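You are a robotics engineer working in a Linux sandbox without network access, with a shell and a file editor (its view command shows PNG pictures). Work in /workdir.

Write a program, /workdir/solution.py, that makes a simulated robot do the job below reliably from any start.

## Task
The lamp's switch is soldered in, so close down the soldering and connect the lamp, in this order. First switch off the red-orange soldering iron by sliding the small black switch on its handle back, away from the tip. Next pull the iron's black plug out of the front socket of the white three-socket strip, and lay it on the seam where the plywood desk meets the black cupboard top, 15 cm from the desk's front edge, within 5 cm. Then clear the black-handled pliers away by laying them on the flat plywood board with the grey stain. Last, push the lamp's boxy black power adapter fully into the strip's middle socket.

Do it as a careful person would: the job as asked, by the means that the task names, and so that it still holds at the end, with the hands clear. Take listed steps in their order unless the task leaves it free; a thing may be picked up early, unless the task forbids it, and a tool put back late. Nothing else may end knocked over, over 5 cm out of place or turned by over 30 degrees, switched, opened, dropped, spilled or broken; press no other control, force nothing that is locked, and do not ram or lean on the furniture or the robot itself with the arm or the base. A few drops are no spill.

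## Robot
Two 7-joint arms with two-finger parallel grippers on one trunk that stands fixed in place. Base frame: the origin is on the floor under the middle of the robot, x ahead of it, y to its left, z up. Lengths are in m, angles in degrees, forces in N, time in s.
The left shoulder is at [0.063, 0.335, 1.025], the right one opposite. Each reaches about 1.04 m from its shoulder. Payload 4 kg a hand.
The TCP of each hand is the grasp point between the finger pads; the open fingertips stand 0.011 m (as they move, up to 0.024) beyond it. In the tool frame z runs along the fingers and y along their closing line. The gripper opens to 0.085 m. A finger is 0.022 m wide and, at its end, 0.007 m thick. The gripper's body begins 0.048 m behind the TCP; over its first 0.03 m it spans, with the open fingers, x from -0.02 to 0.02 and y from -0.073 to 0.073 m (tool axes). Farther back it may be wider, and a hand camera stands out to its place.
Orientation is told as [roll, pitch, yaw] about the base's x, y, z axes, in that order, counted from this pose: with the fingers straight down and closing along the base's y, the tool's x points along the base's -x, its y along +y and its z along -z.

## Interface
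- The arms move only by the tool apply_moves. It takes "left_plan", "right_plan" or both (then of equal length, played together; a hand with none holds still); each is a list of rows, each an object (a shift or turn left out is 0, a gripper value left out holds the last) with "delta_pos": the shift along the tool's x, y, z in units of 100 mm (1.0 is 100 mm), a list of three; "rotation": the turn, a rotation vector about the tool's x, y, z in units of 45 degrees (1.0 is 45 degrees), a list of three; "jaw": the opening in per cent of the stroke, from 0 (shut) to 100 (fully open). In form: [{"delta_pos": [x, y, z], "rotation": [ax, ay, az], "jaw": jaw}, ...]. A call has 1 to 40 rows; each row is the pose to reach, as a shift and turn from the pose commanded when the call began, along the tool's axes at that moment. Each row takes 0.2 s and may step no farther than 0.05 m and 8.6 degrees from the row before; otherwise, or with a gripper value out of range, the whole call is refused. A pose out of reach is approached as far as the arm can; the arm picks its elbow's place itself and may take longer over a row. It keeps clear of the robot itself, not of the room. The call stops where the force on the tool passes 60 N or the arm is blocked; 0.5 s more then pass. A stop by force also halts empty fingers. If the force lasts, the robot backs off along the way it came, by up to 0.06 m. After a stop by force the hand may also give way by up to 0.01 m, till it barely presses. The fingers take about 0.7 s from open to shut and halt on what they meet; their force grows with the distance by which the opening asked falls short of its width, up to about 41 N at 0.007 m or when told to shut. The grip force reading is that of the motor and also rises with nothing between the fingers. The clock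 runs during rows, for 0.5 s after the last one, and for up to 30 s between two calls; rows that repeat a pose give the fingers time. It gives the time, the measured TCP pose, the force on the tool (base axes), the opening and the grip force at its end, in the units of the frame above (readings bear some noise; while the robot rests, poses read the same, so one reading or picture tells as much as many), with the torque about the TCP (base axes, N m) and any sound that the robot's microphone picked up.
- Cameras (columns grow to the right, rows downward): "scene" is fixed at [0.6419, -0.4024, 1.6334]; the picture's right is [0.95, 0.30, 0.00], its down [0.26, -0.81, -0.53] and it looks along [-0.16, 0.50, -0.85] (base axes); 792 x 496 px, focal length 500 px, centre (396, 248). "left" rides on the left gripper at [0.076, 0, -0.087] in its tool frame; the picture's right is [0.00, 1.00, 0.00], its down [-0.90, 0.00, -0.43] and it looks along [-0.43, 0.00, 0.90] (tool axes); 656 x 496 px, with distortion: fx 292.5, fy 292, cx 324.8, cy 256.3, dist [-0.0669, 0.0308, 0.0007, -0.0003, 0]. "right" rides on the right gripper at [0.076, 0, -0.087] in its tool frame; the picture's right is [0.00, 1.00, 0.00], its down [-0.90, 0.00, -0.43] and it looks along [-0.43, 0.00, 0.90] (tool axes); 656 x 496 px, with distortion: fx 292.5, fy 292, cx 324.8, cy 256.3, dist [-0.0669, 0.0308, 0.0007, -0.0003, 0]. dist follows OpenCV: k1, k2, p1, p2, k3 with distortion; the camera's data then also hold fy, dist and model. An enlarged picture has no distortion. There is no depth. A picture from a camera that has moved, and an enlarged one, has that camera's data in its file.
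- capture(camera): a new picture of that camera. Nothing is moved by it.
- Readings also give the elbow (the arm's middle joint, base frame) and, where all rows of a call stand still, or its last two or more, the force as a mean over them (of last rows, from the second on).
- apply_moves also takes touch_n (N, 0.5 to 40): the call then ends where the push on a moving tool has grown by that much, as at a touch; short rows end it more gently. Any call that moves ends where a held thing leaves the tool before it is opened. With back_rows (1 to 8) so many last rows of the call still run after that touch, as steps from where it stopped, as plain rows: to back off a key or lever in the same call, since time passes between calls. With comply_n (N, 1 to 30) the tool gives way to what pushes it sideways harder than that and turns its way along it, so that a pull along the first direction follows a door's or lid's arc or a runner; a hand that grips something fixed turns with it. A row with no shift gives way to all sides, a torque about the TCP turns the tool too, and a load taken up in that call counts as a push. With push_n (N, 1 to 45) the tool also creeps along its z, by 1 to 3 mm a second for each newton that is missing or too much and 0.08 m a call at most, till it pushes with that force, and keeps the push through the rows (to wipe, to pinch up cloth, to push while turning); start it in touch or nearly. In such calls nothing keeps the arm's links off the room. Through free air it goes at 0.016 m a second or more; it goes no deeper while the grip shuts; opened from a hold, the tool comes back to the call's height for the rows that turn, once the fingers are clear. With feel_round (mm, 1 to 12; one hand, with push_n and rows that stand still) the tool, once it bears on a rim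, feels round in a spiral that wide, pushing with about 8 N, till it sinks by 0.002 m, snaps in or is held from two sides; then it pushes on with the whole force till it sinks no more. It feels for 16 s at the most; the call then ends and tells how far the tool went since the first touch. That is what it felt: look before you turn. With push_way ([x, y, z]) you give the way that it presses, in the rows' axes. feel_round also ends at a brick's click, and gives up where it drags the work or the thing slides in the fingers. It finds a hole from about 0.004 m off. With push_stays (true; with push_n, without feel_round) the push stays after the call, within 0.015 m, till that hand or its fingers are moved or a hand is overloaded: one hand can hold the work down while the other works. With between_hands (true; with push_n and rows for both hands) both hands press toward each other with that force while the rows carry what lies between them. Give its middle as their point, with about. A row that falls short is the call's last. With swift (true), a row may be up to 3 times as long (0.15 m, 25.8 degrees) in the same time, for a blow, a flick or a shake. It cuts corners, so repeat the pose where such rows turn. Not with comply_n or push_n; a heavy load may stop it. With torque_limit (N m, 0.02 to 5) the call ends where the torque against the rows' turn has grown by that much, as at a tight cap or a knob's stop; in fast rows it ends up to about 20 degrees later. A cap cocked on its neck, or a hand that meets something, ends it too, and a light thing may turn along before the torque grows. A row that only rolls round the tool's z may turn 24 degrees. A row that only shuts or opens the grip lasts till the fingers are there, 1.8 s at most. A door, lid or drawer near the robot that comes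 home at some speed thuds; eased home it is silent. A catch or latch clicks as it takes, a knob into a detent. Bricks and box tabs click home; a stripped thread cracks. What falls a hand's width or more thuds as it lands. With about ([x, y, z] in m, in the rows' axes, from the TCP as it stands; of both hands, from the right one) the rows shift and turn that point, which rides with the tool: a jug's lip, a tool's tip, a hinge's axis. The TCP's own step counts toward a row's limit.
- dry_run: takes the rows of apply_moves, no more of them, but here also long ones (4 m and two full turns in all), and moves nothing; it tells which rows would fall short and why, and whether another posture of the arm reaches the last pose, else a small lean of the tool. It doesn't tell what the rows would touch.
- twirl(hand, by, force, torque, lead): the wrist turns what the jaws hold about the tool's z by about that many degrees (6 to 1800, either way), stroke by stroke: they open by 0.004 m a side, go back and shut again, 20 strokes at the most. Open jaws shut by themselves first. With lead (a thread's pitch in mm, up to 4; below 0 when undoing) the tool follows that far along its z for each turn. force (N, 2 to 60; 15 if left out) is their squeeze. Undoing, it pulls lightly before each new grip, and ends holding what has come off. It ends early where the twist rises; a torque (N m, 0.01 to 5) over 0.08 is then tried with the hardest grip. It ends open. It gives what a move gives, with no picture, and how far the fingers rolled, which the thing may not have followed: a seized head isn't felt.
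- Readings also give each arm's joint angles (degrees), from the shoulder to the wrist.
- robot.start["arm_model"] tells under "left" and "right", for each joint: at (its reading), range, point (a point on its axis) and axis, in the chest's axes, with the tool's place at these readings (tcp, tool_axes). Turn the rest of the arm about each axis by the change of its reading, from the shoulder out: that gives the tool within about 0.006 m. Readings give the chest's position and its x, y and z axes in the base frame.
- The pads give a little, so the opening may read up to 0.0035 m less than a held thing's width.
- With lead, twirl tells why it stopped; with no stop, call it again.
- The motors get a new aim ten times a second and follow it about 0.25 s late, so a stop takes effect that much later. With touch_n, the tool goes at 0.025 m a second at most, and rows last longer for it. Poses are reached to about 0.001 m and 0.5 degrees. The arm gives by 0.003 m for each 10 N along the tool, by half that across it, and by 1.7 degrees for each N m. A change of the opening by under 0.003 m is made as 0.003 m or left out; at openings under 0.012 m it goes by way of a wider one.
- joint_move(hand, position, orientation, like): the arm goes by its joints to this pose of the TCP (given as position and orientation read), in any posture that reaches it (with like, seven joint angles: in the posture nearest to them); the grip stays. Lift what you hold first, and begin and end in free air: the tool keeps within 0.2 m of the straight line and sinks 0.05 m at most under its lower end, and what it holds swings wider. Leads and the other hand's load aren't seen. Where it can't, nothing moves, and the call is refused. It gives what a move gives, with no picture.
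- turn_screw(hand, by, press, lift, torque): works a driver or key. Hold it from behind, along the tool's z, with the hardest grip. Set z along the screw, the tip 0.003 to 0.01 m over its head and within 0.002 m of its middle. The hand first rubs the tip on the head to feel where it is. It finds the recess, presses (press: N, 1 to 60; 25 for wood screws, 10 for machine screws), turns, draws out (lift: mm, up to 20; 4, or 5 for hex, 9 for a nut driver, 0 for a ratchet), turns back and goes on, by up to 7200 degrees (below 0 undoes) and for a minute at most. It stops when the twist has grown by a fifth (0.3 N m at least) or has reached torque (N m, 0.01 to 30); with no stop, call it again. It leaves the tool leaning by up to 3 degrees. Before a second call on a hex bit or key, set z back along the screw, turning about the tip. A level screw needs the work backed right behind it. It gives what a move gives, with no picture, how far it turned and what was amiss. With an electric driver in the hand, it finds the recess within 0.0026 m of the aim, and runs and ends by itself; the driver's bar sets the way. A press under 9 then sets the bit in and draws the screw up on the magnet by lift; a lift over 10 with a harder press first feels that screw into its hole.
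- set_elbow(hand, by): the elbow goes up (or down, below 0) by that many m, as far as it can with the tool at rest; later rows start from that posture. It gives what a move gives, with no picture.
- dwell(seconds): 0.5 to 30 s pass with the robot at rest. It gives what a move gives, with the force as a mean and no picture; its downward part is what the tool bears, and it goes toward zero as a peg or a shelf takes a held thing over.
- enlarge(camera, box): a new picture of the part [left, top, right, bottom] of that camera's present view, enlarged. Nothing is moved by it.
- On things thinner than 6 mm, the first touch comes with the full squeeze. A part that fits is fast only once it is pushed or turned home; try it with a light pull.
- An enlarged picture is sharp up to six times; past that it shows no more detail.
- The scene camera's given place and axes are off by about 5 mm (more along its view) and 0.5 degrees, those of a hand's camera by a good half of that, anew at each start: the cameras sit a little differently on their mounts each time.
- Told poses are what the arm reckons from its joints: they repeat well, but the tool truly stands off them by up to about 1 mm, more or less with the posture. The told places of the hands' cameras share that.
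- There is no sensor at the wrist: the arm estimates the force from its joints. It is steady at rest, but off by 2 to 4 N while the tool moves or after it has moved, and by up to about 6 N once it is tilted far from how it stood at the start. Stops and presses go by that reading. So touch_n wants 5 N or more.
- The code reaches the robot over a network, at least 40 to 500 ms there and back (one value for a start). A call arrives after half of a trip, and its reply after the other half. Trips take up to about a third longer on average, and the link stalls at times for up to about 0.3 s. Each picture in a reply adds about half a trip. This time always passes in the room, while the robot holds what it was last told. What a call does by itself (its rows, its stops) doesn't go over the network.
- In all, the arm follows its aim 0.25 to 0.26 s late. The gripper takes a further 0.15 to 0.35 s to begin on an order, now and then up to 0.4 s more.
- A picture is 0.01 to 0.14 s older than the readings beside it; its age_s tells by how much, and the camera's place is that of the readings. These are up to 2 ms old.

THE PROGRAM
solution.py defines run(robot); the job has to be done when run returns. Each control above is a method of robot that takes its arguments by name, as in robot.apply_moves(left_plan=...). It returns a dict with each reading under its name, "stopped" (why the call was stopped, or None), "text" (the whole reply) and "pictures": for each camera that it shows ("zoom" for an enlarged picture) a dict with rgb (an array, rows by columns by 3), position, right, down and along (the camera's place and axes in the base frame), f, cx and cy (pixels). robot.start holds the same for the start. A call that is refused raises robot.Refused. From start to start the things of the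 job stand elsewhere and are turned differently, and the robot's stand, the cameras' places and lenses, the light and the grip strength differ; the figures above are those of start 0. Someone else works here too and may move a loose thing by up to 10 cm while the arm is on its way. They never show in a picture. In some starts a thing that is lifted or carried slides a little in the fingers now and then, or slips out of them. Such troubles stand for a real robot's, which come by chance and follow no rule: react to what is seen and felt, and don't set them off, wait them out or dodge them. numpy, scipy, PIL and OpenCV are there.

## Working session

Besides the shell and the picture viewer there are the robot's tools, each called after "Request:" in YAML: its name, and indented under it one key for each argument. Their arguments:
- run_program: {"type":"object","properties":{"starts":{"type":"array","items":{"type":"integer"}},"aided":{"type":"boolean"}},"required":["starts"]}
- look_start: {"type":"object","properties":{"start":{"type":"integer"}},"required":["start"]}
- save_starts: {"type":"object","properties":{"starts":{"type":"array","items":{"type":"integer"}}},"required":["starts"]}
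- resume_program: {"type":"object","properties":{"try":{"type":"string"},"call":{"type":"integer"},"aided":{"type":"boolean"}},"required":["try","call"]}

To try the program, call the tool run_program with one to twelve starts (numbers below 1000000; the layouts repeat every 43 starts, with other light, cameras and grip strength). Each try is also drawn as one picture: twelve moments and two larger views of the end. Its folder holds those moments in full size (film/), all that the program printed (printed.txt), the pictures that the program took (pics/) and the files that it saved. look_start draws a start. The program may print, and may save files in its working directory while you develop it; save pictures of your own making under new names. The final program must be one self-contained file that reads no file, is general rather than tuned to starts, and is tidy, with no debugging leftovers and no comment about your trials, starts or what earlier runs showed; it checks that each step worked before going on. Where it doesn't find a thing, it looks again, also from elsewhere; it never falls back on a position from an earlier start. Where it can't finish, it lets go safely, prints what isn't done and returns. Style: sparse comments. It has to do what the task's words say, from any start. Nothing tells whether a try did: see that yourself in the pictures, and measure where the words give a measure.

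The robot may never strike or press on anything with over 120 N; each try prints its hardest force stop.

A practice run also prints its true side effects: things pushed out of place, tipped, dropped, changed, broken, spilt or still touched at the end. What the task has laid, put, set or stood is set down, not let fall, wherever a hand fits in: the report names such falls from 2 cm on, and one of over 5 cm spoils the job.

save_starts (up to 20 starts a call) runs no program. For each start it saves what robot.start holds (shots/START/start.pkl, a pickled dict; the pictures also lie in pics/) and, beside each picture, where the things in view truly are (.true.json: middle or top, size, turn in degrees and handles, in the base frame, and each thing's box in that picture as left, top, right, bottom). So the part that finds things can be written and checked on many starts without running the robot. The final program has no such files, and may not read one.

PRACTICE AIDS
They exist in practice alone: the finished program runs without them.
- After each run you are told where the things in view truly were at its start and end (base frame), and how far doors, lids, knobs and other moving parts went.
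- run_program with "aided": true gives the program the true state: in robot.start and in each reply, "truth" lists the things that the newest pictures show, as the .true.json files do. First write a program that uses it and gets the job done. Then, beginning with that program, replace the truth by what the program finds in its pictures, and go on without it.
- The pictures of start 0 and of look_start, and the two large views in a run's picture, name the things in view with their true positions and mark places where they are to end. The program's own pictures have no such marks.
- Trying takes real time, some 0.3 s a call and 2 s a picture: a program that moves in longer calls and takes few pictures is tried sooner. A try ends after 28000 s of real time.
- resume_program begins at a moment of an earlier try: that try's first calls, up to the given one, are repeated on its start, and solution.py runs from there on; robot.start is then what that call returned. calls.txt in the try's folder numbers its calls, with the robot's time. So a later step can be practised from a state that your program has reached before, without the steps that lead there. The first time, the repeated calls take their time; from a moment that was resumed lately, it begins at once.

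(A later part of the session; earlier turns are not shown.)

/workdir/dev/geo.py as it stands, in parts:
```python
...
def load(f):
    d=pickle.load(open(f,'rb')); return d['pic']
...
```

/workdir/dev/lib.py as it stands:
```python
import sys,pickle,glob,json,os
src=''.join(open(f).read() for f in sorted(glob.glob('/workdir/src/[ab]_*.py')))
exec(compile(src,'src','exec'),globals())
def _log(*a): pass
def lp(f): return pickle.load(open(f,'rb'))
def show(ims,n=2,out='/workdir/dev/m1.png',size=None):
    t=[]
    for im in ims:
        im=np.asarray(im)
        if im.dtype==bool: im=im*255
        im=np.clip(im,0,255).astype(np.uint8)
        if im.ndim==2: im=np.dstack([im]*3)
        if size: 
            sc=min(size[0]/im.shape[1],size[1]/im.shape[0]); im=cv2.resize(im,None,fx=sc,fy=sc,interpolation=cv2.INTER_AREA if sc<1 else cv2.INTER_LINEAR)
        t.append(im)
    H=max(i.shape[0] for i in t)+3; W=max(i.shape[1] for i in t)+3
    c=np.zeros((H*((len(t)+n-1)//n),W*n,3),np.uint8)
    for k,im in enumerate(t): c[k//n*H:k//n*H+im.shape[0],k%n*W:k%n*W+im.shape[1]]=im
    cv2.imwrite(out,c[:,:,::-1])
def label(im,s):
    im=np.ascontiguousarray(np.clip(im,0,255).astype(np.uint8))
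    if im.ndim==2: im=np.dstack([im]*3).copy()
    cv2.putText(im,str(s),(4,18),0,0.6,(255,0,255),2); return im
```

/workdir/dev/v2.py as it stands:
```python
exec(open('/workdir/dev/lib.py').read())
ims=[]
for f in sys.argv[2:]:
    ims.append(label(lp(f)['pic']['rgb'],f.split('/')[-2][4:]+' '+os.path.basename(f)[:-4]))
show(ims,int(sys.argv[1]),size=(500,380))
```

```bash
cd /workdir && sed -n '152,256p' runs/028_start116/log.txt | sed 's/apply_moves left//; s/the commanded pose.*//; s/ el \[[^]]*\]//' | cut -c1-210
```

```text
     [0.5366, 0.1962, 0.8673] [-0.1, -32.1, 130.9] F [-0.7, -0.8, 0.4] w 0.0825 j [-140, -64, -129, 56, -21, 98, 49] 
     [0.5307, 0.2041, 0.8157] [-0.1, -32.1, 130.9] F [0.8, 0.5, 0.8] w 0.0825 j [-139, -67, -131, 61, -22, 91, 49] 
     [0.5271, 0.2087, 0.7916] [-0.1, -32.1, 130.9] F [3.2, 0.5, -0.3] w 0.0825 j [-139, -68, -131, 63, -23, 88, 49] 
     [0.5275, 0.2086, 0.7923] [-0.1, -32.0, 130.9] F [2.8, 0.4, -0.5] w 0.0628 j [-139, -68, -131, 63, -23, 88, 49] 
     [0.5274, 0.2083, 0.8674] [-0.1, -32.0, 130.9] F [0.9, -2.1, -2.2] w 0.0628 j [-139, -62, -130, 61, -20, 95, 50] 
    set_elbow left [0.5272, 0.2081, 0.8671] [-0.2, -32.0, 130.9] F [1.9, -0.3, -3.4] w 0.0628 j [-136, -66, -120, 61, -27, 98, 55] 
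     [0.5926, 0.2262, 0.8683] [-9.4, -2.6, 146.9] F [0.6, -0.5, -2.5] w 0.0628 j [-134, -56, -115, 81, -43, 69, 53] 
     [0.5926, 0.2263, 0.8679] [-9.4, -2.7, 146.8] F [0.6, -0.6, -2.4] w 0.0628 j [-134, -56, -115, 81, -43, 69, 53] 
     [0.6373, 0.2373, 0.8673] [-10.7, 18.9, 155.4] F [-0.5, 2.6, -0.3] w 0.0 j [-134, -50, -117, 96, -61, 46, 60] stopped in row 5 (left hand): the held thing left the tool; 
MISSED it slipped out of the fingers
    apply_moves right [0.4961, -0.2997, 1.1288] [-0.2, 11.9, -179.9] F [1.0, -2.0, -0.4] w 0.0853 j [-8, 9, -15, 83, 3, 76, -7] 
    apply_moves right [0.4962, -0.2997, 1.1284] [-0.2, 11.9, -179.9] F [0.9, -2.1, -0.4] w 0.0853 j [-8, 9, -15, 83, 3, 76, -7] 
    apply_moves right [0.4999, -0.2995, 1.0997] [-0.2, 11.9, -179.9] F [0.6, -0.8, -0.8] w 0.0853 j [-8, 10, -15, 88, 4, 71, -7] 
     [0.63, 0.237, 0.896] [-10.8, 18.9, 155.4] F [-0.5, 0.5, -2.9] w 0.0 j [-132, -48, -114, 95, -58, 49, 58] 
     [0.63, 0.2374, 0.9964] [-10.8, 18.9, 155.4] F [-1.6, 0.9, -1.6] w 0.0 j [-130, -42, -106, 86, -48, 62, 50] 
     [0.4998, 0.2995, 1.0999] [0.3, 11.9, 179.9] F [0.6, 0.7, -2.6] w 0.0853 j [-122, -29, -90, 87, -36, 83, 31] 
     [0.6829, 0.259, 0.9446] [0.0, 7.9, 180.0] F [0.2, -0.1, -1.4] w 0.0853 j [-148, -56, -110, 62, -54, 83, 25] 
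    PIC v028_plug_in_leftz []
    set_elbow left [0.6828, 0.2583, 0.9446] [0.0, 7.9, 180.0] F [-0.5, 1.6, -2.8] w 0.0853 j [-156, -48, -136, 63, -33, 73, 15] 
     [0.4571, 0.2162, 0.9746] [0.0, 8.0, 180.0] F [1.5, 1.3, -0.9] w 0.0853 j [-123, -21, -123, 104, -20, 57, 7] 
    PIC v029_plug_in_leftz []
    PIC v030_plug_in_left []
     [0.5002, 0.2994, 1.0995] [0.0, 11.9, 179.9] F [0.2, 0.6, -0.9] w 0.0853 j [-134, -15, -121, 87, -16, 74, 14] 
     [0.5602, 0.1993, 1.1199] [-0.1, 11.8, 179.9] F [-0.6, 1.6, -0.4] w 0.0853 j [-134, -27, -124, 69, -23, 83, 5] 
    PIC v031_plug_in_left []
     [0.5, 0.2997, 1.0999] [0.0, 11.9, 179.9] F [0.9, 0.4, -0.8] w 0.0853 j [-134, -15, -121, 87, -16, 74, 14] 
     [0.5268, 0.2451, 0.9741] [0.2, 8.0, 180.0] F [0.9, -0.1, 0.5] w 0.0853 j [-136, -29, -126, 94, -27, 62, 16] 
    PIC v032_plug_in_leftz []
     [0.6061, 0.2152, 0.8678] [0.2, -31.9, 119.4] F [2.3, 0.3, -1.4] w 0.0825 j [-149, -66, -144, 42, -8, 99, 53] 
     [0.6007, 0.2247, 0.816] [0.2, -31.9, 119.5] F [2.7, -1.1, -0.6] w 0.0825 j [-148, -68, -143, 48, -10, 91, 53] 
     [0.5998, 0.2297, 0.7957] [-0.5, -31.8, 119.8] F [1.1, -1.0, 5.4] w 0.0828 j [-148, -69, -144, 50, -9, 88, 52] 
     [0.6031, 0.2293, 0.8005] [-1.4, -31.7, 120.1] F [6.7, 1.0, 9.8] w 0.0653 j [-148, -69, -144, 50, -9, 88, 52] 
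     [0.598, 0.2294, 0.8677] [0.1, -31.8, 119.7] F [0.0, 1.2, -1.2] w 0.0645 j [-149, -64, -143, 47, -8, 96, 54] 
    set_elbow left [0.5981, 0.2296, 0.8673] [0.1, -31.8, 119.7] F [0.9, -0.4, -2.4] w 0.0645 j [-144, -69, -122, 47, -24, 99, 62] 
     [0.6403, 0.2393, 0.8684] [-11.3, -2.7, 139.3] F [0.3, 0.6, -0.7] w 0.064 j [-140, -57, -119, 73, -40, 68, 57] 
     [0.6817, 0.2486, 0.868] [-12.7, 28.0, 155.0] F [-0.2, 2.1, -1.0] w 0.064 j [-141, -48, -127, 98, -71, 34, 71] 
    set_elbow left [0.6818, 0.2483, 0.8673] [-12.7, 27.9, 154.9] F [-0.8, 0.7, -1.2] w 0.064 j [-134, -57, -110, 98, -83, 48, 75] 
     [0.7234, 0.2578, 0.8675] [-0.1, 57.8, 180.0] F [-1.6, -0.1, -1.2] w 0.064 j [-131, -68, -111, 113, -145, 49, 99] 
     [0.7233, 0.2589, 0.8522] [-0.1, 57.8, 180.0] F [0.4, 1.9, -0.1] w 0.064 j [-132, -70, -112, 113, -147, 50, 100] 
    PIC v033_plug_in_leftz []
NOTE held None
     [0.7242, 0.2584, 0.8386] [0.2, 58.0, -179.7] F [0.4, 1.0, 4.9] w 0.064 j [-132, -72, -112, 113, -150, 51, 100] 
     [0.7241, 0.2583, 0.8386] [0.1, 58.1, -179.8] F [1.6, 1.5, 4.8] w 0.064 j [-132, -72, -112, 113, -150, 51, 100] 
     [0.7244, 0.2577, 0.8383] [0.6, 58.6, -179.3] F [-0.3, 0.9, 0.6] w 0.064 j [-132, -72, -112, 113, -151, 51, 100] stopped in row 7 (left hand): TOUCH; 
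     [0.7234, 0.2581, 0.8383] [0.3, 58.1, -179.6] F [-0.3, 1.0, -0.5] w 0.064 j [-132, -72, -112, 113, -150, 51, 100] stopped in row 6 (left hand): TOUCH; 
touch depth -0.010270725144548187
     [0.7231, 0.2638, 0.8359] [0.7, 58.2, -178.8] F [-2.6, 0.8, 7.4] w 0.0633 j [-131, -75, -109, 113, -150, 53, 96] 
feel depth -0.007870725144548119
MISSED the pins didn't find their holes
    apply_moves right [0.4948, -0.3003, 1.1299] [-0.2, 12.0, -179.9] F [-2.3, -1.2, -2.6] w 0.0853 j [-8, 9, -15, 83, 3, 76, -7] 
    apply_moves right [0.4948, -0.3003, 1.1295] [-0.2, 11.9, -179.9] F [-2.3, -1.2, -2.7] w 0.0853 j [-8, 9, -15, 83, 3, 76, -7] 
    apply_moves right [0.4999, -0.2997, 1.1006] [-0.2, 11.9, -179.9] F [-2.7, -2.8, 0.0] w 0.0853 j [-8, 10, -15, 87, 4, 71, -7] 
     [0.7236, 0.2654, 0.8509] [0.3, 58.0, -179.1] F [-0.1, 1.1, -1.3] w 0.0633 j [-131, -73, -108, 113, -147, 52, 95] 
     [0.5986, 0.2313, 0.8514] [-0.1, -32.1, 119.9] F [1.9, -1.3, -1.5] w 0.0633 j [-141, -75, -106, 47, -39, 102, 69] 
     [0.599, 0.2315, 0.802] [0.1, -32.3, 119.8] F [1.7, -0.5, 1.7] w 0.0633 j [-140, -79, -107, 48, -41, 98, 67] stopped in row 15 (left hand): TOUCH; 
     [0.5989, 0.2313, 0.8018] [-0.2, -32.3, 120.0] F [2.0, -1.3, 1.3] w 0.0633 j [-140, -79, -106, 49, -41, 98, 67] stopped in row 3 (left hand): TOUCH; 
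     [0.599, 0.2313, 0.8019] [-0.2, -32.3, 120.0] F [2.5, -1.3, 0.9] w 0.08 j [-140, -79, -106, 49, -41, 98, 67] 
     [0.6041, 0.2234, 0.8287] [-0.2, -32.3, 120.1] F [0.5, -0.2, -1.4] w 0.08 j [-141, -78, -106, 45, -40, 101, 66] 
     [0.6046, 0.2216, 0.9282] [-0.3, -32.2, 120.0] F [2.7, 0.1, -0.8] w 0.08 j [-144, -71, -104, 37, -38, 112, 68] 
    set_elbow left [0.6049, 0.2221, 0.9284] [-0.2, -32.4, 120.1] F [2.2, -0.5, -1.7] w 0.08 j [-150, -63, -141, 38, -8, 106, 55] 
     [0.501, 0.3005, 1.1012] [0.1, 11.7, 179.9] F [1.9, 0.5, -1.4] w 0.0853 j [-135, -15, -122, 86, -16, 74, 14] 
     [0.6832, 0.2588, 0.9445] [0.0, 7.7, 179.9] F [0.2, 1.2, -1.3] w 0.0853 j [-155, -48, -134, 62, -35, 74, 16] 
    PIC v034_plug_in_leftz []
     [0.53, 0.2423, 0.9753] [0.0, 7.8, 179.9] F [1.7, 0.3, -2.1] w 0.0853 j [-136, -29, -127, 93, -27, 63, 16] 
    PIC v035_plug_in_leftz []
    PIC v036_plug_in_left []
     [0.5007, 0.3009, 1.1009] [0.1, 11.7, 179.8] F [0.7, 0.5, -1.1] w 0.0853 j [-133, -16, -119, 86, -17, 75, 15] 
     [0.5613, 0.1999, 1.12] [0.0, 11.6, 179.8] F [1.2, 1.3, -0.8] w 0.0853 j [-134, -27, -124, 68, -23, 84, 5] 
    PIC v037_plug_in_left []
     [0.6817, 0.2001, 1.1191] [0.0, 11.6, 179.8] F [1.2, 1.0, -2.1] w 0.0853 j [-155, -44, -130, 36, -34, 97, 3] 
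    PIC v038_plug_in_left []
     [0.4007, 0.2005, 1.1214] [0.0, 11.7, 179.8] F [0.2, 0.5, 0.0] w 0.0853 j [-99, -1, -120, 94, 4, 75, -21] 
    PIC v039_plug_in_left []
    set_elbow left [0.4011, 0.2003, 1.1212] [0.0, 11.6, 179.9] F [1.2, 2.4, -2.1] w 0.0853 j [-80, -19, -77, 93, -19, 80, 3] 
     [0.5008, 0.301, 1.1008] [0.1, 11.6, 179.8] F [-0.2, 0.4, 0.1] w 0.0853 j [-125, -23, -102, 86, -27, 79, 23] 
     [0.4887, 0.2793, 0.9761] [0.1, 7.8, -179.9] F [0.7, 2.1, -0.6] w 0.0853 j [-127, -30, -108, 101, -34, 64, 28] 
    PIC v040_plug_in_leftz []
     [0.5408, 0.3062, 0.8687] [-0.3, -31.8, -64.4] F [0.3, 0.4, -1.0] w 0.0825 j [-160, -51, -114, 106, -77, 85, -41] 
     [0.5446, 0.296, 0.8171] [-0.3, -31.8, -64.4] F [-1.3, 0.1, -0.4] w 0.0825 j [-160, -56, -118, 108, -83, 82, -37] 
     [0.5467, 0.2918, 0.7931] [-0.3, -31.8, -64.5] F [-0.1, -0.1, -1.3] w 0.0825 j [-161, -59, -119, 108, -86, 81, -35] 
     [0.5466, 0.292, 0.7934] [-0.3, -31.8, -64.4] F [0.0, -0.1, -0.7] w 0.0633 j [-161, -59, -119, 108, -85, 81, -35] 
     [0.5471, 0.2917, 0.8684] [-0.3, -31.8, -64.5] F [-0.8, 0.7, -1.9] w 0.0633 j [-158, -51, -114, 106, -77, 84, -43] 
    set_elbow left [0.5471, 0.2918, 0.868] [-0.3, -31.8, -64.4] F [-1.6, 1.3, -2.3] w 0.0633 j [-156, -55, -108, 106, -80, 90, -42] 
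     [0.6055, 0.2807, 0.8676] [22.1, -5.2, -101.9] F [0.9, 2.0, -0.7] w 0.062 j [-139, -58, -101, 104, -83, 71, -17] 
     [0.664, 0.2706, 0.868] [25.5, 28.9, -131.3] F [0.6, -0.6, -2.4] w 0.062 j [-128, -66, -97, 109, -103, 54, 25] 
    set_elbow left [0.6642, 0.2704, 0.8676] [25.6, 28.8, -131.2] F [1.0, 1.4, -1.4] w 0.062 j [-131, -56, -109, 109, -100, 42, 29] 
     [0.7229, 0.2596, 0.8675] [-0.3, 57.6, -180.0] F [0.0, 1.8, -1.0] w 0.062 j [-128, -79, -98, 113, -141, 58, 83] 
     [0.7229, 0.259, 0.8519] [-0.2, 57.6, -179.9] F [-0.5, 1.1, 0.7] w 0.062 j [-128, -81, -99, 113, -144, 58, 83] 
    PIC v041_plug_in_leftz []
NOTE held [-6.  -0.  -9.2]
     [0.7286, 0.2595, 0.8443] [-0.3, 57.6, -179.9] F [0.0, 0.4, -0.5] w 0.062 j [-128, -82, -99, 112, -144, 58, 83] 
     [0.7291, 0.2595, 0.8309] [-0.4, 57.6, -180.0] F [-0.8, 0.7, 0.6] w 0.062 j [-128, -83, -100, 112, -146, 58, 84] stopped in row 17 (left hand): TOUCH; 
     [0.729, 0.2593, 0.8308] [-0.6, 57.8, 180.0] F [-1.8, 0.2, 1.0] w 0.062 j [-128, -84, -100, 112, -147, 57, 83] stopped in row 5 (left hand): TOUCH; 
touch depth 0.006429274855451861
     [0.7306, 0.253, 0.8294] [-0.8, 58.7, 179.2] F [2.5, 2.6, 6.9] w 0.062 j [-127, -86, -99, 112, -148, 58, 82] 
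feel depth 0.007829274855451818
     [0.7303, 0.2528, 0.8293] [-0.9, 58.6, 179.1] F [-0.1, 1.3, -0.6] w 0.082 j [-127, -86, -98, 112, -148, 58, 82] 
     [0.7081, 0.2521, 0.8416] [-0.1, 57.7, 179.8] F [0.8, 0.6, -0.2] w 0.082 j [-126, -84, -97, 116, -146, 60, 82] 
     [0.7082, 0.2522, 0.8415] [-0.1, 57.7, 179.8] F [0.8, 0.6, -0.2] w 0.082 j [-126, -84, -97, 116, -146, 60, 82] 
MISSED the left hand didn't get to its place
    apply_moves right [0.4963, -0.3, 1.1302] [-0.2, 11.9, -179.9] F [0.0, -0.5, -0.8] w 0.0853 j [-8, 9, -14, 83, 3, 77, -7] 
    apply_moves right [0.4963, -0.3, 1.1299] [-0.2, 11.9, -179.9] F [0.1, -0.5, -0.8] w 0.0853 j [-8, 9, -14, 83, 3, 77, -7] 
    apply_moves right [0.5, -0.2999, 1.1003] [-0.2, 11.9, -179.9] F [-0.2, -2.8, 0.0] w 0.0853 j [-8, 10, -14, 88, 4, 71, -7] 
     [0.6911, 0.2521, 0.8621] [-0.1, 57.7, 179.8] F [0.5, 0.9, -0.4] w 0.082 j [-124, -82, -95, 119, -143, 62, 82] 
     [0.693, 0.2528, 0.9631] [-0.1, 57.7, 179.8] F [-0.1, 0.4, -1.5] w 0.082 j [-123, -68, -88, 116, -126, 58, 78] 
```

```bash
cd /workdir && R=runs/028_start116; ls $R/*.pkl | tail -22 | xargs -n1 basename | tr '\n' ' '; python3 dev/v2.py 3 $R/v027*.pkl $R/v032*.pkl $R/v033*.pkl $R/v035*.pkl $R/v040*.pkl $R/v041*.pkl $R/v042*.pkl $R/v043*.pkl  runs/028_start119/v030*.pkl; sed -n '156,160p' runs/028_start119/log.txt | cut -c1-200
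```

```text
v030_plug_in_left.pkl v031_plug_in_left.pkl v032_plug_in_leftz.pkl v033_plug_in_leftz.pkl v034_plug_in_leftz.pkl v035_plug_in_leftz.pkl v036_plug_in_left.pkl v037_plug_in_left.pkl v038_plug_in_left.pkl v039_plug_in_left.pkl v040_plug_in_leftz.pkl v041_plug_in_leftz.pkl v042_plug_in_leftz.pkl v043_plug_in_leftz.pkl v044_plug_in_left.pkl v045_plug_in_left.pkl v046_plug_in_left.pkl v047_plug_in_left.pkl v048_plug_in_right.pkl v049_plug_in_right.pkl v050_plug_in_right.pkl v051_plug_in_scene.pkl     apply_moves left [0.5361, 0.245, 0.8659] [0.4, -32.4, 129.9] F [-0.4, -0.6, -0.3] w 0.0848 j [41, 62, 52, 64, -20, 93, 54] el [0.34, 0.09, 1.22] 
    apply_moves left [0.5287, 0.2532, 0.814] [0.4, -32.3, 129.9] F [1.0, -2.0, 0.7] w 0.0848 j [42, 65, 51, 69, -22, 86, 54] el [0.35, 0.08, 1.2] 
    apply_moves left [0.5255, 0.2572, 0.7908] [0.4, -32.3, 129.9] F [0.9, -1.1, -0.4] w 0.0848 j [42, 66, 50, 71, -23, 83, 54] el [0.35, 0.08, 1.19] 
    apply_moves left [0.5254, 0.2568, 0.7915] [0.3, -32.3, 129.6] F [0.8, -0.7, -0.3] w 0.062 j [42, 66, 50, 71, -23, 83, 54] el [0.35, 0.08, 1.19] 
    apply_moves left [0.5249, 0.2567, 0.8351] [0.3, -32.0, 129.6] F [0.2, -2.4, -0.4] w 0.04 j [42, 63, 52, 70, -21, 87, 55] el [0.34, 0.08, 1.21] stopped in row 5 (left hand): the held thing left the
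```

View /workdir/dev/m1.png

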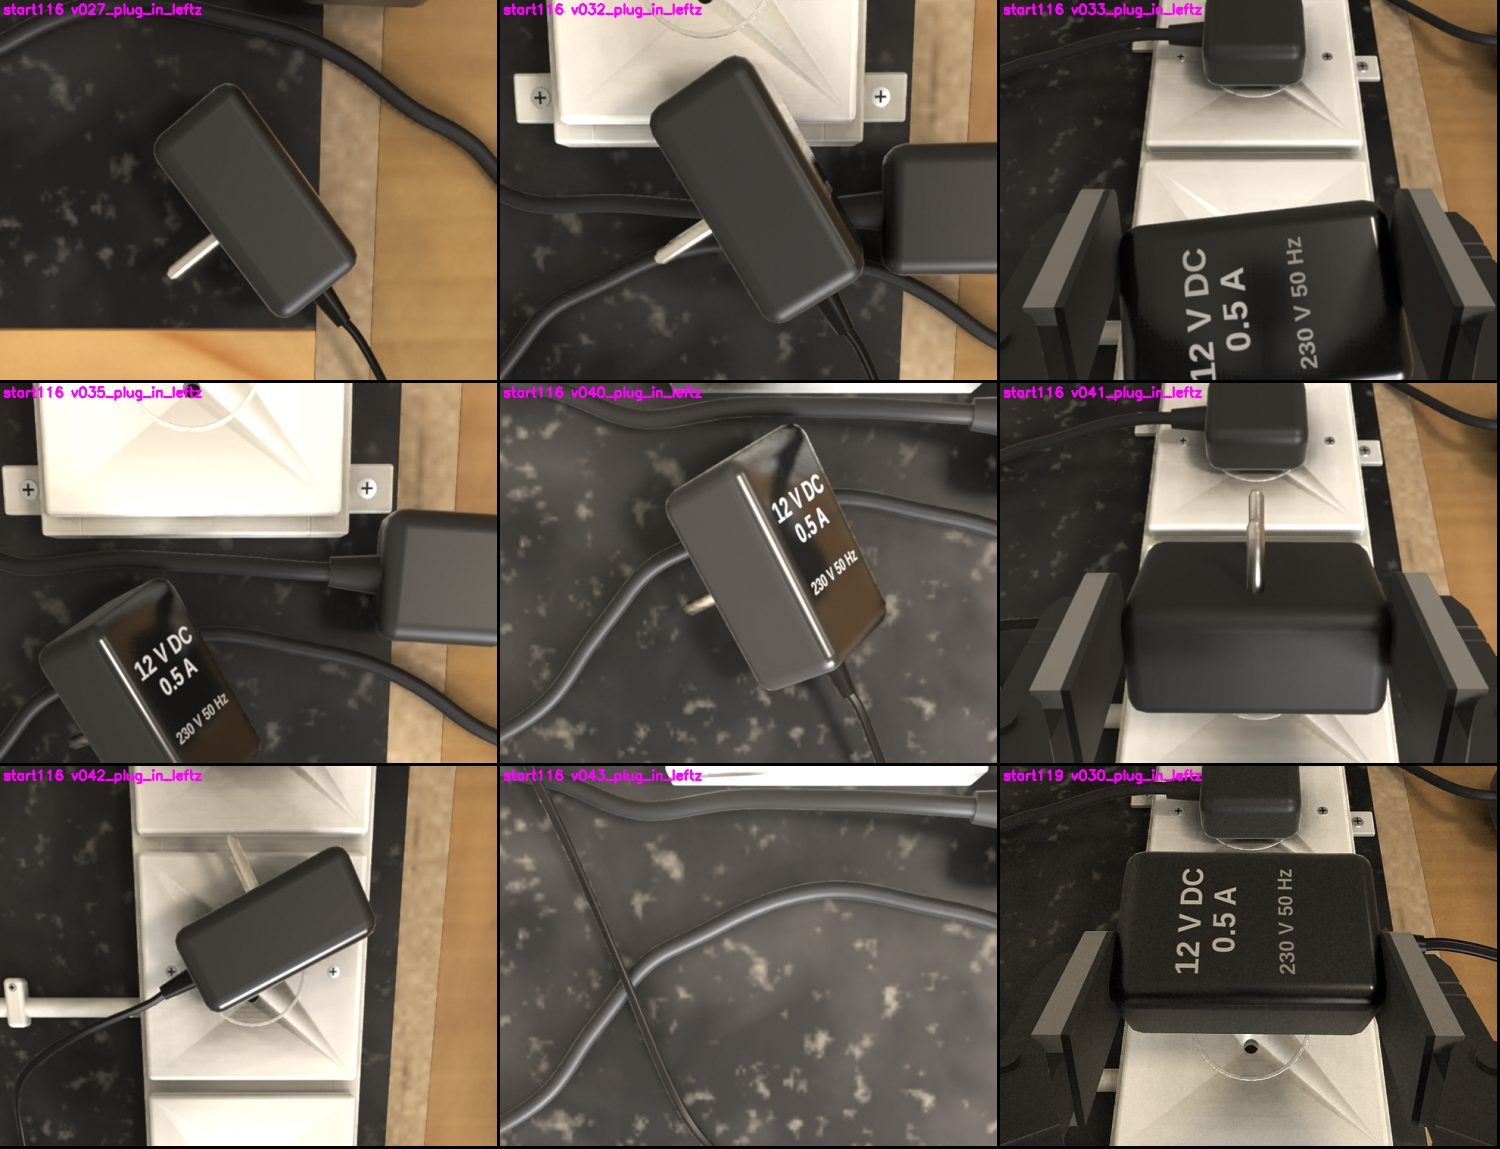

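```bash
cd /workdir && f() { sed -n "$2p" runs/028_start$1/log.txt | sed 's/apply_moves left//; s/the commanded pose.*//' | cut -c1-230; echo; }; f 117 83,90; f 121 110,118; f 122 76,83; grep -m1 "NOTE plug" runs/028_start120/log.txt;  grep -m1 "NOTE plug" runs/028_start116/log.txt; python3 - <<'EOF'
import json,glob,collections
L=collections.defaultdict(list)
for n in range(43):
    T=[o for f in glob.glob(f'/workdir/shots/{n}/pics/*.true.json') for o in (lambda j: j if isinstance(j,list) else j.get('things',j))(json.load(open(f))) if o['name']=='plywood offcut']
    L[tuple(T[0]['centre'][:2])].append(n)
for k in sorted(L): print(k,L[k])
EOF
```

```text
     [0.5989, 0.302, 0.8204] [0.3, 34.5, -137.4] F [-7.1, 2.2, -2.3] w 0.0537 j [50, 48, 47, 110, -12, 15, -51] el [0.27, 0.09, 1.3] heard: pop
     [0.5988, 0.3018, 0.8208] [0.4, 34.7, -137.4] F [-6.1, 2.4, -4.1] w 0.0537 j [50, 48, 47, 110, -12, 14, -51] el [0.27, 0.09, 1.3] 
     [0.6028, 0.3024, 0.824] [1.2, 35.3, -136.9] F [-1.6, 0.3, 4.1] w 0.0537 j [50, 48, 47, 110, -12, 14, -51] el [0.27, 0.09, 1.3] stopped in row 2 (left hand): TOUCH; 
     [0.6034, 0.3021, 0.8243] [1.5, 35.5, -136.7] F [-2.2, 0.9, -0.1] w 0.0537 j [50, 48, 47, 110, -12, 13, -52] el [0.27, 0.09, 1.3] stopped in row 2 (left hand): TOUCH; 
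     [0.6028, 0.3022, 0.8238] [1.4, 35.5, -136.8] F [-1.6, 2.2, 0.0] w 0.0664 j [50, 48, 47, 110, -12, 13, -52] el [0.27, 0.09, 1.3] 
     [0.5917, 0.2934, 0.8491] [1.4, 35.5, -136.8] F [-0.1, 1.3, -1.6] w 0.0664 j [54, 46, 51, 111, -11, 17, -52] el [0.24, 0.09, 1.32] 
     [0.5918, 0.2935, 0.8489] [1.4, 35.5, -136.8] F [-0.2, 1.2, -1.7] w 0.0664 j [54, 46, 51, 111, -11, 17, -52] el [0.24, 0.09, 1.32] 
MISSED the left hand didn't get to its place

     [0.6611, 0.3673, 0.8331] [0.9, 0.0, -89.6] F [0.7, 1.5, 2.4] w 0.0372 j [16, 55, 42, 70, -36, 67, -64] el [0.4, 0.24, 1.26] 
     [0.661, 0.3671, 0.8332] [0.9, 0.0, -89.6] F [0.7, 1.4, 2.4] w 0.0372 j [16, 55, 42, 70, -36, 67, -64] el [0.4, 0.24, 1.26] 
     [0.591, 0.3641, 0.8322] [0.9, 0.0, -89.6] F [-0.1, -0.4, 0.0] w 0.0372 j [21, 48, 43, 88, -37, 58, -58] el [0.36, 0.23, 1.31] 
     [0.5912, 0.3641, 0.8321] [0.9, 0.0, -89.6] F [-0.1, -0.5, 0.1] w 0.0372 j [21, 48, 43, 88, -37, 58, -58] el [0.36, 0.23, 1.31] 
     [0.5911, 0.3641, 0.8102] [0.9, 0.0, -89.6] F [-0.6, 0.2, 1.9] w 0.0372 j [20, 49, 42, 89, -38, 56, -57] el [0.37, 0.23, 1.3] 
     [0.5912, 0.3639, 0.8105] [0.9, 0.0, -89.6] F [-0.6, 0.2, 1.9] w 0.0372 j [20, 49, 42, 89, -38, 56, -57] el [0.37, 0.23, 1.3] 
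     [0.6039, 0.2863, 0.8076] [0.9, 0.0, -89.6] F [-0.1, 0.6, -0.5] w 0.0372 j [28, 51, 42, 86, -38, 57, -66] el [0.36, 0.18, 1.29] 
     [0.6039, 0.2865, 0.8078] [0.9, 0.0, -89.6] F [-0.1, 0.6, -0.5] w 0.0372 j [28, 51, 42, 86, -38, 57, -66] el [0.36, 0.18, 1.29] 
MISSED the left hand didn't get to its place

     [0.6546, 0.3095, 0.8122] [0.6, -0.1, -90.3] F [3.1, -1.2, -11.6] w 0.0359 j [21, 55, 40, 73, -36, 64, -68] el [0.39, 0.21, 1.26] 
     [0.6546, 0.3095, 0.8122] [0.6, -0.1, -90.3] F [4.9, -1.3, -16.2] w 0.0359 j [21, 55, 40, 73, -36, 64, -68] el [0.39, 0.21, 1.26] 
     [0.6545, 0.3095, 0.8133] [0.2, 0.1, -90.3] F [3.8, -0.1, -18.2] w 0.0359 j [21, 56, 40, 72, -36, 65, -68] el [0.39, 0.21, 1.26] 
     [0.6545, 0.3094, 0.8142] [0.0, 0.1, -90.3] F [4.4, 0.8, -20.5] w 0.0359 j [21, 56, 40, 72, -36, 65, -68] el [0.39, 0.21, 1.26] 
     [0.6565, 0.3098, 0.8296] [0.2, 0.0, -90.3] F [-1.6, -0.3, -2.2] w 0.0359 j [21, 55, 41, 71, -36, 67, -69] el [0.38, 0.21, 1.27] heard: pop
     [0.6569, 0.3099, 0.8299] [0.5, -0.1, -89.9] F [-3.7, -0.7, 15.7] w 0.0359 j [21, 54, 41, 71, -36, 66, -69] el [0.38, 0.21, 1.27] 
     [0.6569, 0.3099, 0.8299] [0.5, -0.1, -89.8] F [-3.6, -0.8, 15.7] w 0.0359 j [21, 54, 41, 71, -36, 66, -69] el [0.38, 0.21, 1.27] 
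MISSED the left hand didn't get to its place

NOTE plug 0.584 ([0.6063, 0.3091, 0.7898], [-1.0, 0.0, 4.0]) rank 0 [(0.54, [0.577, 0.339, 0.769], 60)]
NOTE plug 0.711 ([0.6551, 0.2588, 0.7958], [-0.0, 0.0, -2.0]) rank 10 [(0.54, [0.679, 0.285, 0.776], 0)]
(0.68, 0.07) [7, 15, 21, 27, 31, 34, 37]
(0.68, 0.12) [4, 12, 18, 24]
(0.716, 0.11) [0]
(0.73, 0.02) [6, 14, 20, 26, 30]
(0.73, 0.07) [9, 17, 23, 29, 33, 36, 39, 41, 42]
(0.73, 0.12) [8, 16, 22, 28, 32, 35, 38, 40]
(0.772, 0.076) [1]
(0.78, 0.02) [2, 10]
(0.78, 0.07) [5, 13, 19, 25]
(0.78, 0.12) [3, 11]
```

```bash
cd /workdir && for r in runs/028_*; do echo -n "${r: -3} "; grep "NOTE plug" $r/log.txt | sed -E 's/NOTE plug (\S+) \(\[(\S+), (\S+), (\S+)\], \[(\S+), \S+, (\S+)\].*/\1 z\4 p\6/' | tr '\n' '|'; echo; done; sed -n '103,109p' runs/028_start121/log.txt | sed 's/apply_moves left//' | cut -c1-250; R=runs/028_start120; ls $R/*unplug* | head -3; python3 dev/v2.py 3 $(ls $R/*unplug* | head -3) $(ls runs/028_start116/*unplug* | head -3); cat shots/0/pics/*scene*.true.json | tr -d ' \n' | grep -o '{"name":"plywoodoffcut[^}]*}'
```

```text
112 0.693 z0.7947 p-1.0|0.775 z0.8073 p-7.0|0.662 z0.7818 p12.0|0.658 z0.782 p12.0|
113 0.691 z0.7945 p0.0|0.754 z0.8077 p-2.0|0.655 z0.7814 p12.0|0.659 z0.7819 p7.0|
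114 0.702 z0.794 p-3.0|0.784 z0.8071 p-7.0|0.694 z0.7823 p8.0|0.689 z0.7815 p9.0|
115 0.696 z0.7935 p2.0|0.793 z0.8106 p-7.0|0.668 z0.7804 p10.0|0.663 z0.7804 p10.0|
116 0.711 z0.7958 p-2.0|0.78 z0.808 p-6.0|0.683 z0.7828 p8.0|
117 0.675 z0.7948 p6.0|0.754 z0.8108 p4.0|0.664 z0.7817 p8.0|0.656 z0.7821 p7.0|
118 0.685 z0.7928 p-1.0|0.76 z0.8037 p-6.0|0.67 z0.7798 p10.0|0.678 z0.7802 p9.0|
119 0.7 z0.7927 p0.0|0.78 z0.8051 p-7.0|0.695 z0.7802 p8.0|0.684 z0.78 p8.0|
120 0.584 z0.7898 p4.0|0.753 z0.8065 p-7.0|0.654 z0.7806 p10.0|0.641 z0.7814 p10.0|
121 0.694 z0.7932 p-1.0|0.778 z0.8053 p-6.0|0.722 z0.8114 p-10.0|0.665 z0.7798 p10.0|0.664 z0.78 p10.0|
122 0.682 z0.796 p-3.0|0.723 z0.8067 p1.0|0.671 z0.7807 p9.0|0.666 z0.7812 p10.0|
123 0.7 z0.7932 p-1.0|0.782 z0.8067 p-7.0|0.67 z0.7802 p10.0|0.67 z0.7811 p11.0|
     [0.6593, 0.3642, 0.8717] [1.0, 0.0, -89.6] F [1.3, -0.7, 2.3] w 0.0585 j [17, 52, 44, 68, -35, 71, -65] el [0.38, 0.24, 1.28] 
     [0.6599, 0.3644, 0.821] [1.0, 0.0, -89.6] F [1.6, -0.5, 2.6] w 0.0585 j [16, 55, 42, 71, -37, 65, -63] el [0.4, 0.24, 1.26] 
     [0.6574, 0.3648, 0.8219] [0.5, -0.1, -89.6] F [-3.9, -0.1, 2.7] w 0.0372 j [16, 55, 42, 71, -37, 66, -63] el [0.4, 0.24, 1.26] 
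     [0.6577, 0.3646, 0.8224] [0.4, 0.0, -89.6] F [-3.2, 0.1, 0.0] w 0.0372 j [16, 55, 42, 71, -37, 66, -63] el [0.4, 0.24, 1.26] 
     [0.658, 0.3646, 0.8259] [0.4, 0.0, -89.6] F [-3.4, -0.3, -0.2] w 0.0372 j [16, 55, 42, 71, -37, 67, -64] el [0.4, 0.24, 1.26] 
     [0.6602, 0.3646, 0.8297] [1.0, 0.0, -89.6] F [0.5, -0.6, -0.1] w 0.0372 j [16, 55, 42, 71, -37, 66, -64] el [0.4, 0.24, 1.26] 
     [0.661, 0.3642, 0.8326] [0.9, 0.0, -89.6] F [-0.3, -0.3, 2.4] w 0.0372 j [16, 55, 42, 70, -36, 67, -64] el [0.39, 0.24, 1.26] 
runs/028_start120/v013_unplug_leftz.pkl
runs/028_start120/v014_unplug_leftz.pkl
runs/028_start120/v015_unplug_leftz.pkl
{"name":"plywoodoffcut","centre":[0.716,0.11,0.759],"size":[0.22,0.15,0.018],"yaw":-86.0,"tilt":0,"foot_top_z":[0.75,0.768],"box":[467,231,558,346]}
```

View /workdir/dev/m1.png

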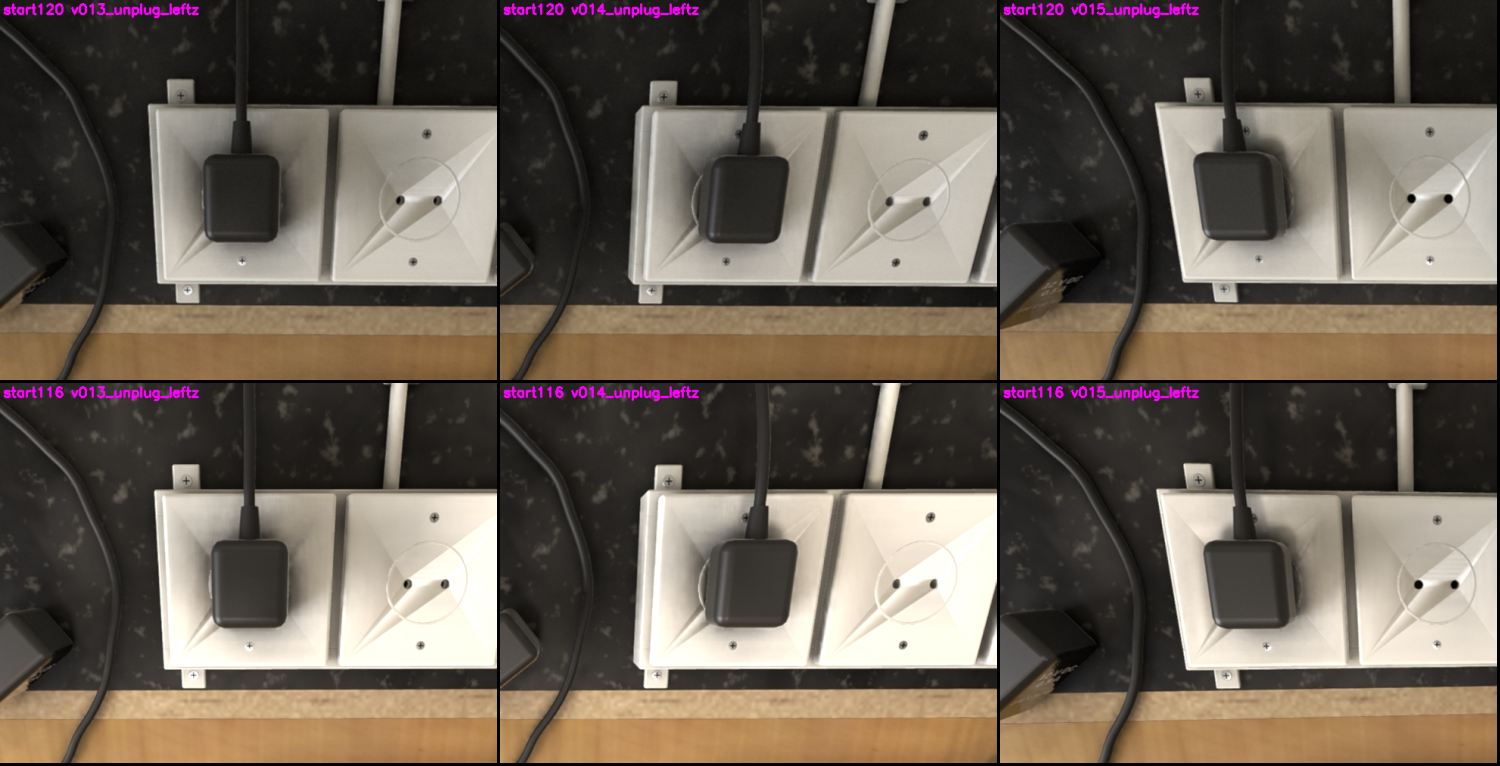

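```bash
cd /workdir && sed -n '84,96p' runs/028_start121/log.txt | sed 's/apply_moves left//; s/ j \[[^]]*\] el \[[^]]*\]//' | cut -c1-330; sed -n '80,86p' runs/028_start117/log.txt | sed 's/apply_moves left//; s/ j \[[^]]*\] el \[[^]]*\]//' | cut -c1-330; cat runs/02[0-8]*/log.txt | grep -E "apply_moves|set_elbow" | sed -E 's/.* el \[[^]]*\] ?//; s/[0-9.]+/N/g; s/left|right/S/g' | sort | uniq -c | sort -rn | cut -c1-300 | head -20
```

```text
     [0.6488, 0.3544, 0.8209] [0.5, 35.6, -137.2] F [3.0, -0.4, 3.6] w 0.0535 
     [0.649, 0.3547, 0.8188] [0.7, 35.7, -137.1] F [-1.2, 0.0, 0.2] w 0.0535 stopped in row 3 (left hand): TOUCH; the commanded pose now lies on the row's line, as far along as the tool got
     [0.6492, 0.3549, 0.817] [0.7, 35.6, -137.1] F [-0.1, -1.4, 2.2] w 0.0535 stopped in row 3 (left hand): TOUCH; the commanded pose now lies on the row's line, as far along as the tool got
     [0.6482, 0.3542, 0.8169] [0.7, 35.6, -137.1] F [0.7, -0.9, 2.2] w 0.0653 
     [0.6372, 0.3449, 0.8423] [0.7, 35.6, -137.1] F [0.6, -0.1, 1.7] w 0.0653 
     [0.6373, 0.345, 0.8421] [0.7, 35.7, -137.1] F [0.7, -0.1, 1.7] w 0.0653 
     [0.6365, 0.3446, 0.9129] [0.7, 35.6, -137.0] F [-0.5, -0.4, 0.4] w 0.0653 
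     [0.6365, 0.3447, 0.9124] [0.7, 35.7, -137.1] F [-0.4, -0.3, 0.4] w 0.0653 
     [0.6582, 0.2993, 0.9277] [0.5, 8.1, -89.6] F [0.5, 0.6, 1.6] w 0.0853 
     [0.6582, 0.2993, 0.9281] [0.5, 8.1, -89.6] F [0.6, 0.5, 1.7] w 0.0853 
    PIC v016_unplug_leftz []
     [0.5681, 0.2984, 0.9274] [0.8, 8.0, -89.6] F [1.1, -1.0, 3.0] w 0.0853 
     [0.568, 0.2988, 0.9273] [0.7, 8.0, -89.6] F [1.7, 0.1, 2.5] w 0.0853 
     [0.5977, 0.3018, 0.8055] [0.1, 34.6, -137.6] F [-3.6, 2.7, -5.9] w 0.0537 
     [0.5979, 0.3019, 0.8056] [0.0, 34.2, -137.6] F [-3.8, 2.0, -15.9] w 0.0537 
     [0.598, 0.3021, 0.8076] [-0.1, 33.9, -137.7] F [-5.0, 0.0, -20.3] w 0.0537 
     [0.5989, 0.302, 0.8204] [0.3, 34.5, -137.4] F [-7.1, 2.2, -2.3] w 0.0537 heard: pop
     [0.5988, 0.3018, 0.8208] [0.4, 34.7, -137.4] F [-6.1, 2.4, -4.1] w 0.0537 
     [0.6028, 0.3024, 0.824] [1.2, 35.3, -136.9] F [-1.6, 0.3, 4.1] w 0.0537 stopped in row 2 (left hand): TOUCH; the commanded pose now lies on the row's line, as far along as the tool got
     [0.6034, 0.3021, 0.8243] [1.5, 35.5, -136.7] F [-2.2, 0.9, -0.1] w 0.0537 stopped in row 2 (left hand): TOUCH; the commanded pose now lies on the row's line, as far along as the tool got
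   4279 
    281 stopped in row N (S hand): TOUCH; the commanded pose now lies on the row's line, as far along as the tool got
     29 heard: pop
     28 heard: click
     27 stopped in row N (S hand): it sank and bears again, or is held from two sides; the commanded pose is now the measured one
     27 heard: snap
     24 stops so far: N
      7 stopped in row N (S hand): the held thing S the tool; the commanded pose is now the measured one
      1 stops so far: N ~ stopped in row N (S hand): the arm was blocked; the commanded pose is now the measured one
      1 stops so far: N ~ stopped in row N (S hand): the arm was blocked (upper arm on something outside); the commanded pose is now the measured one
      1 stops so far: N ~ stopped in row N (S hand): TOUCH; the commanded pose now lies on the row's line, as far along as the tool got
      1 heard: snap ~ stops so far: N
```

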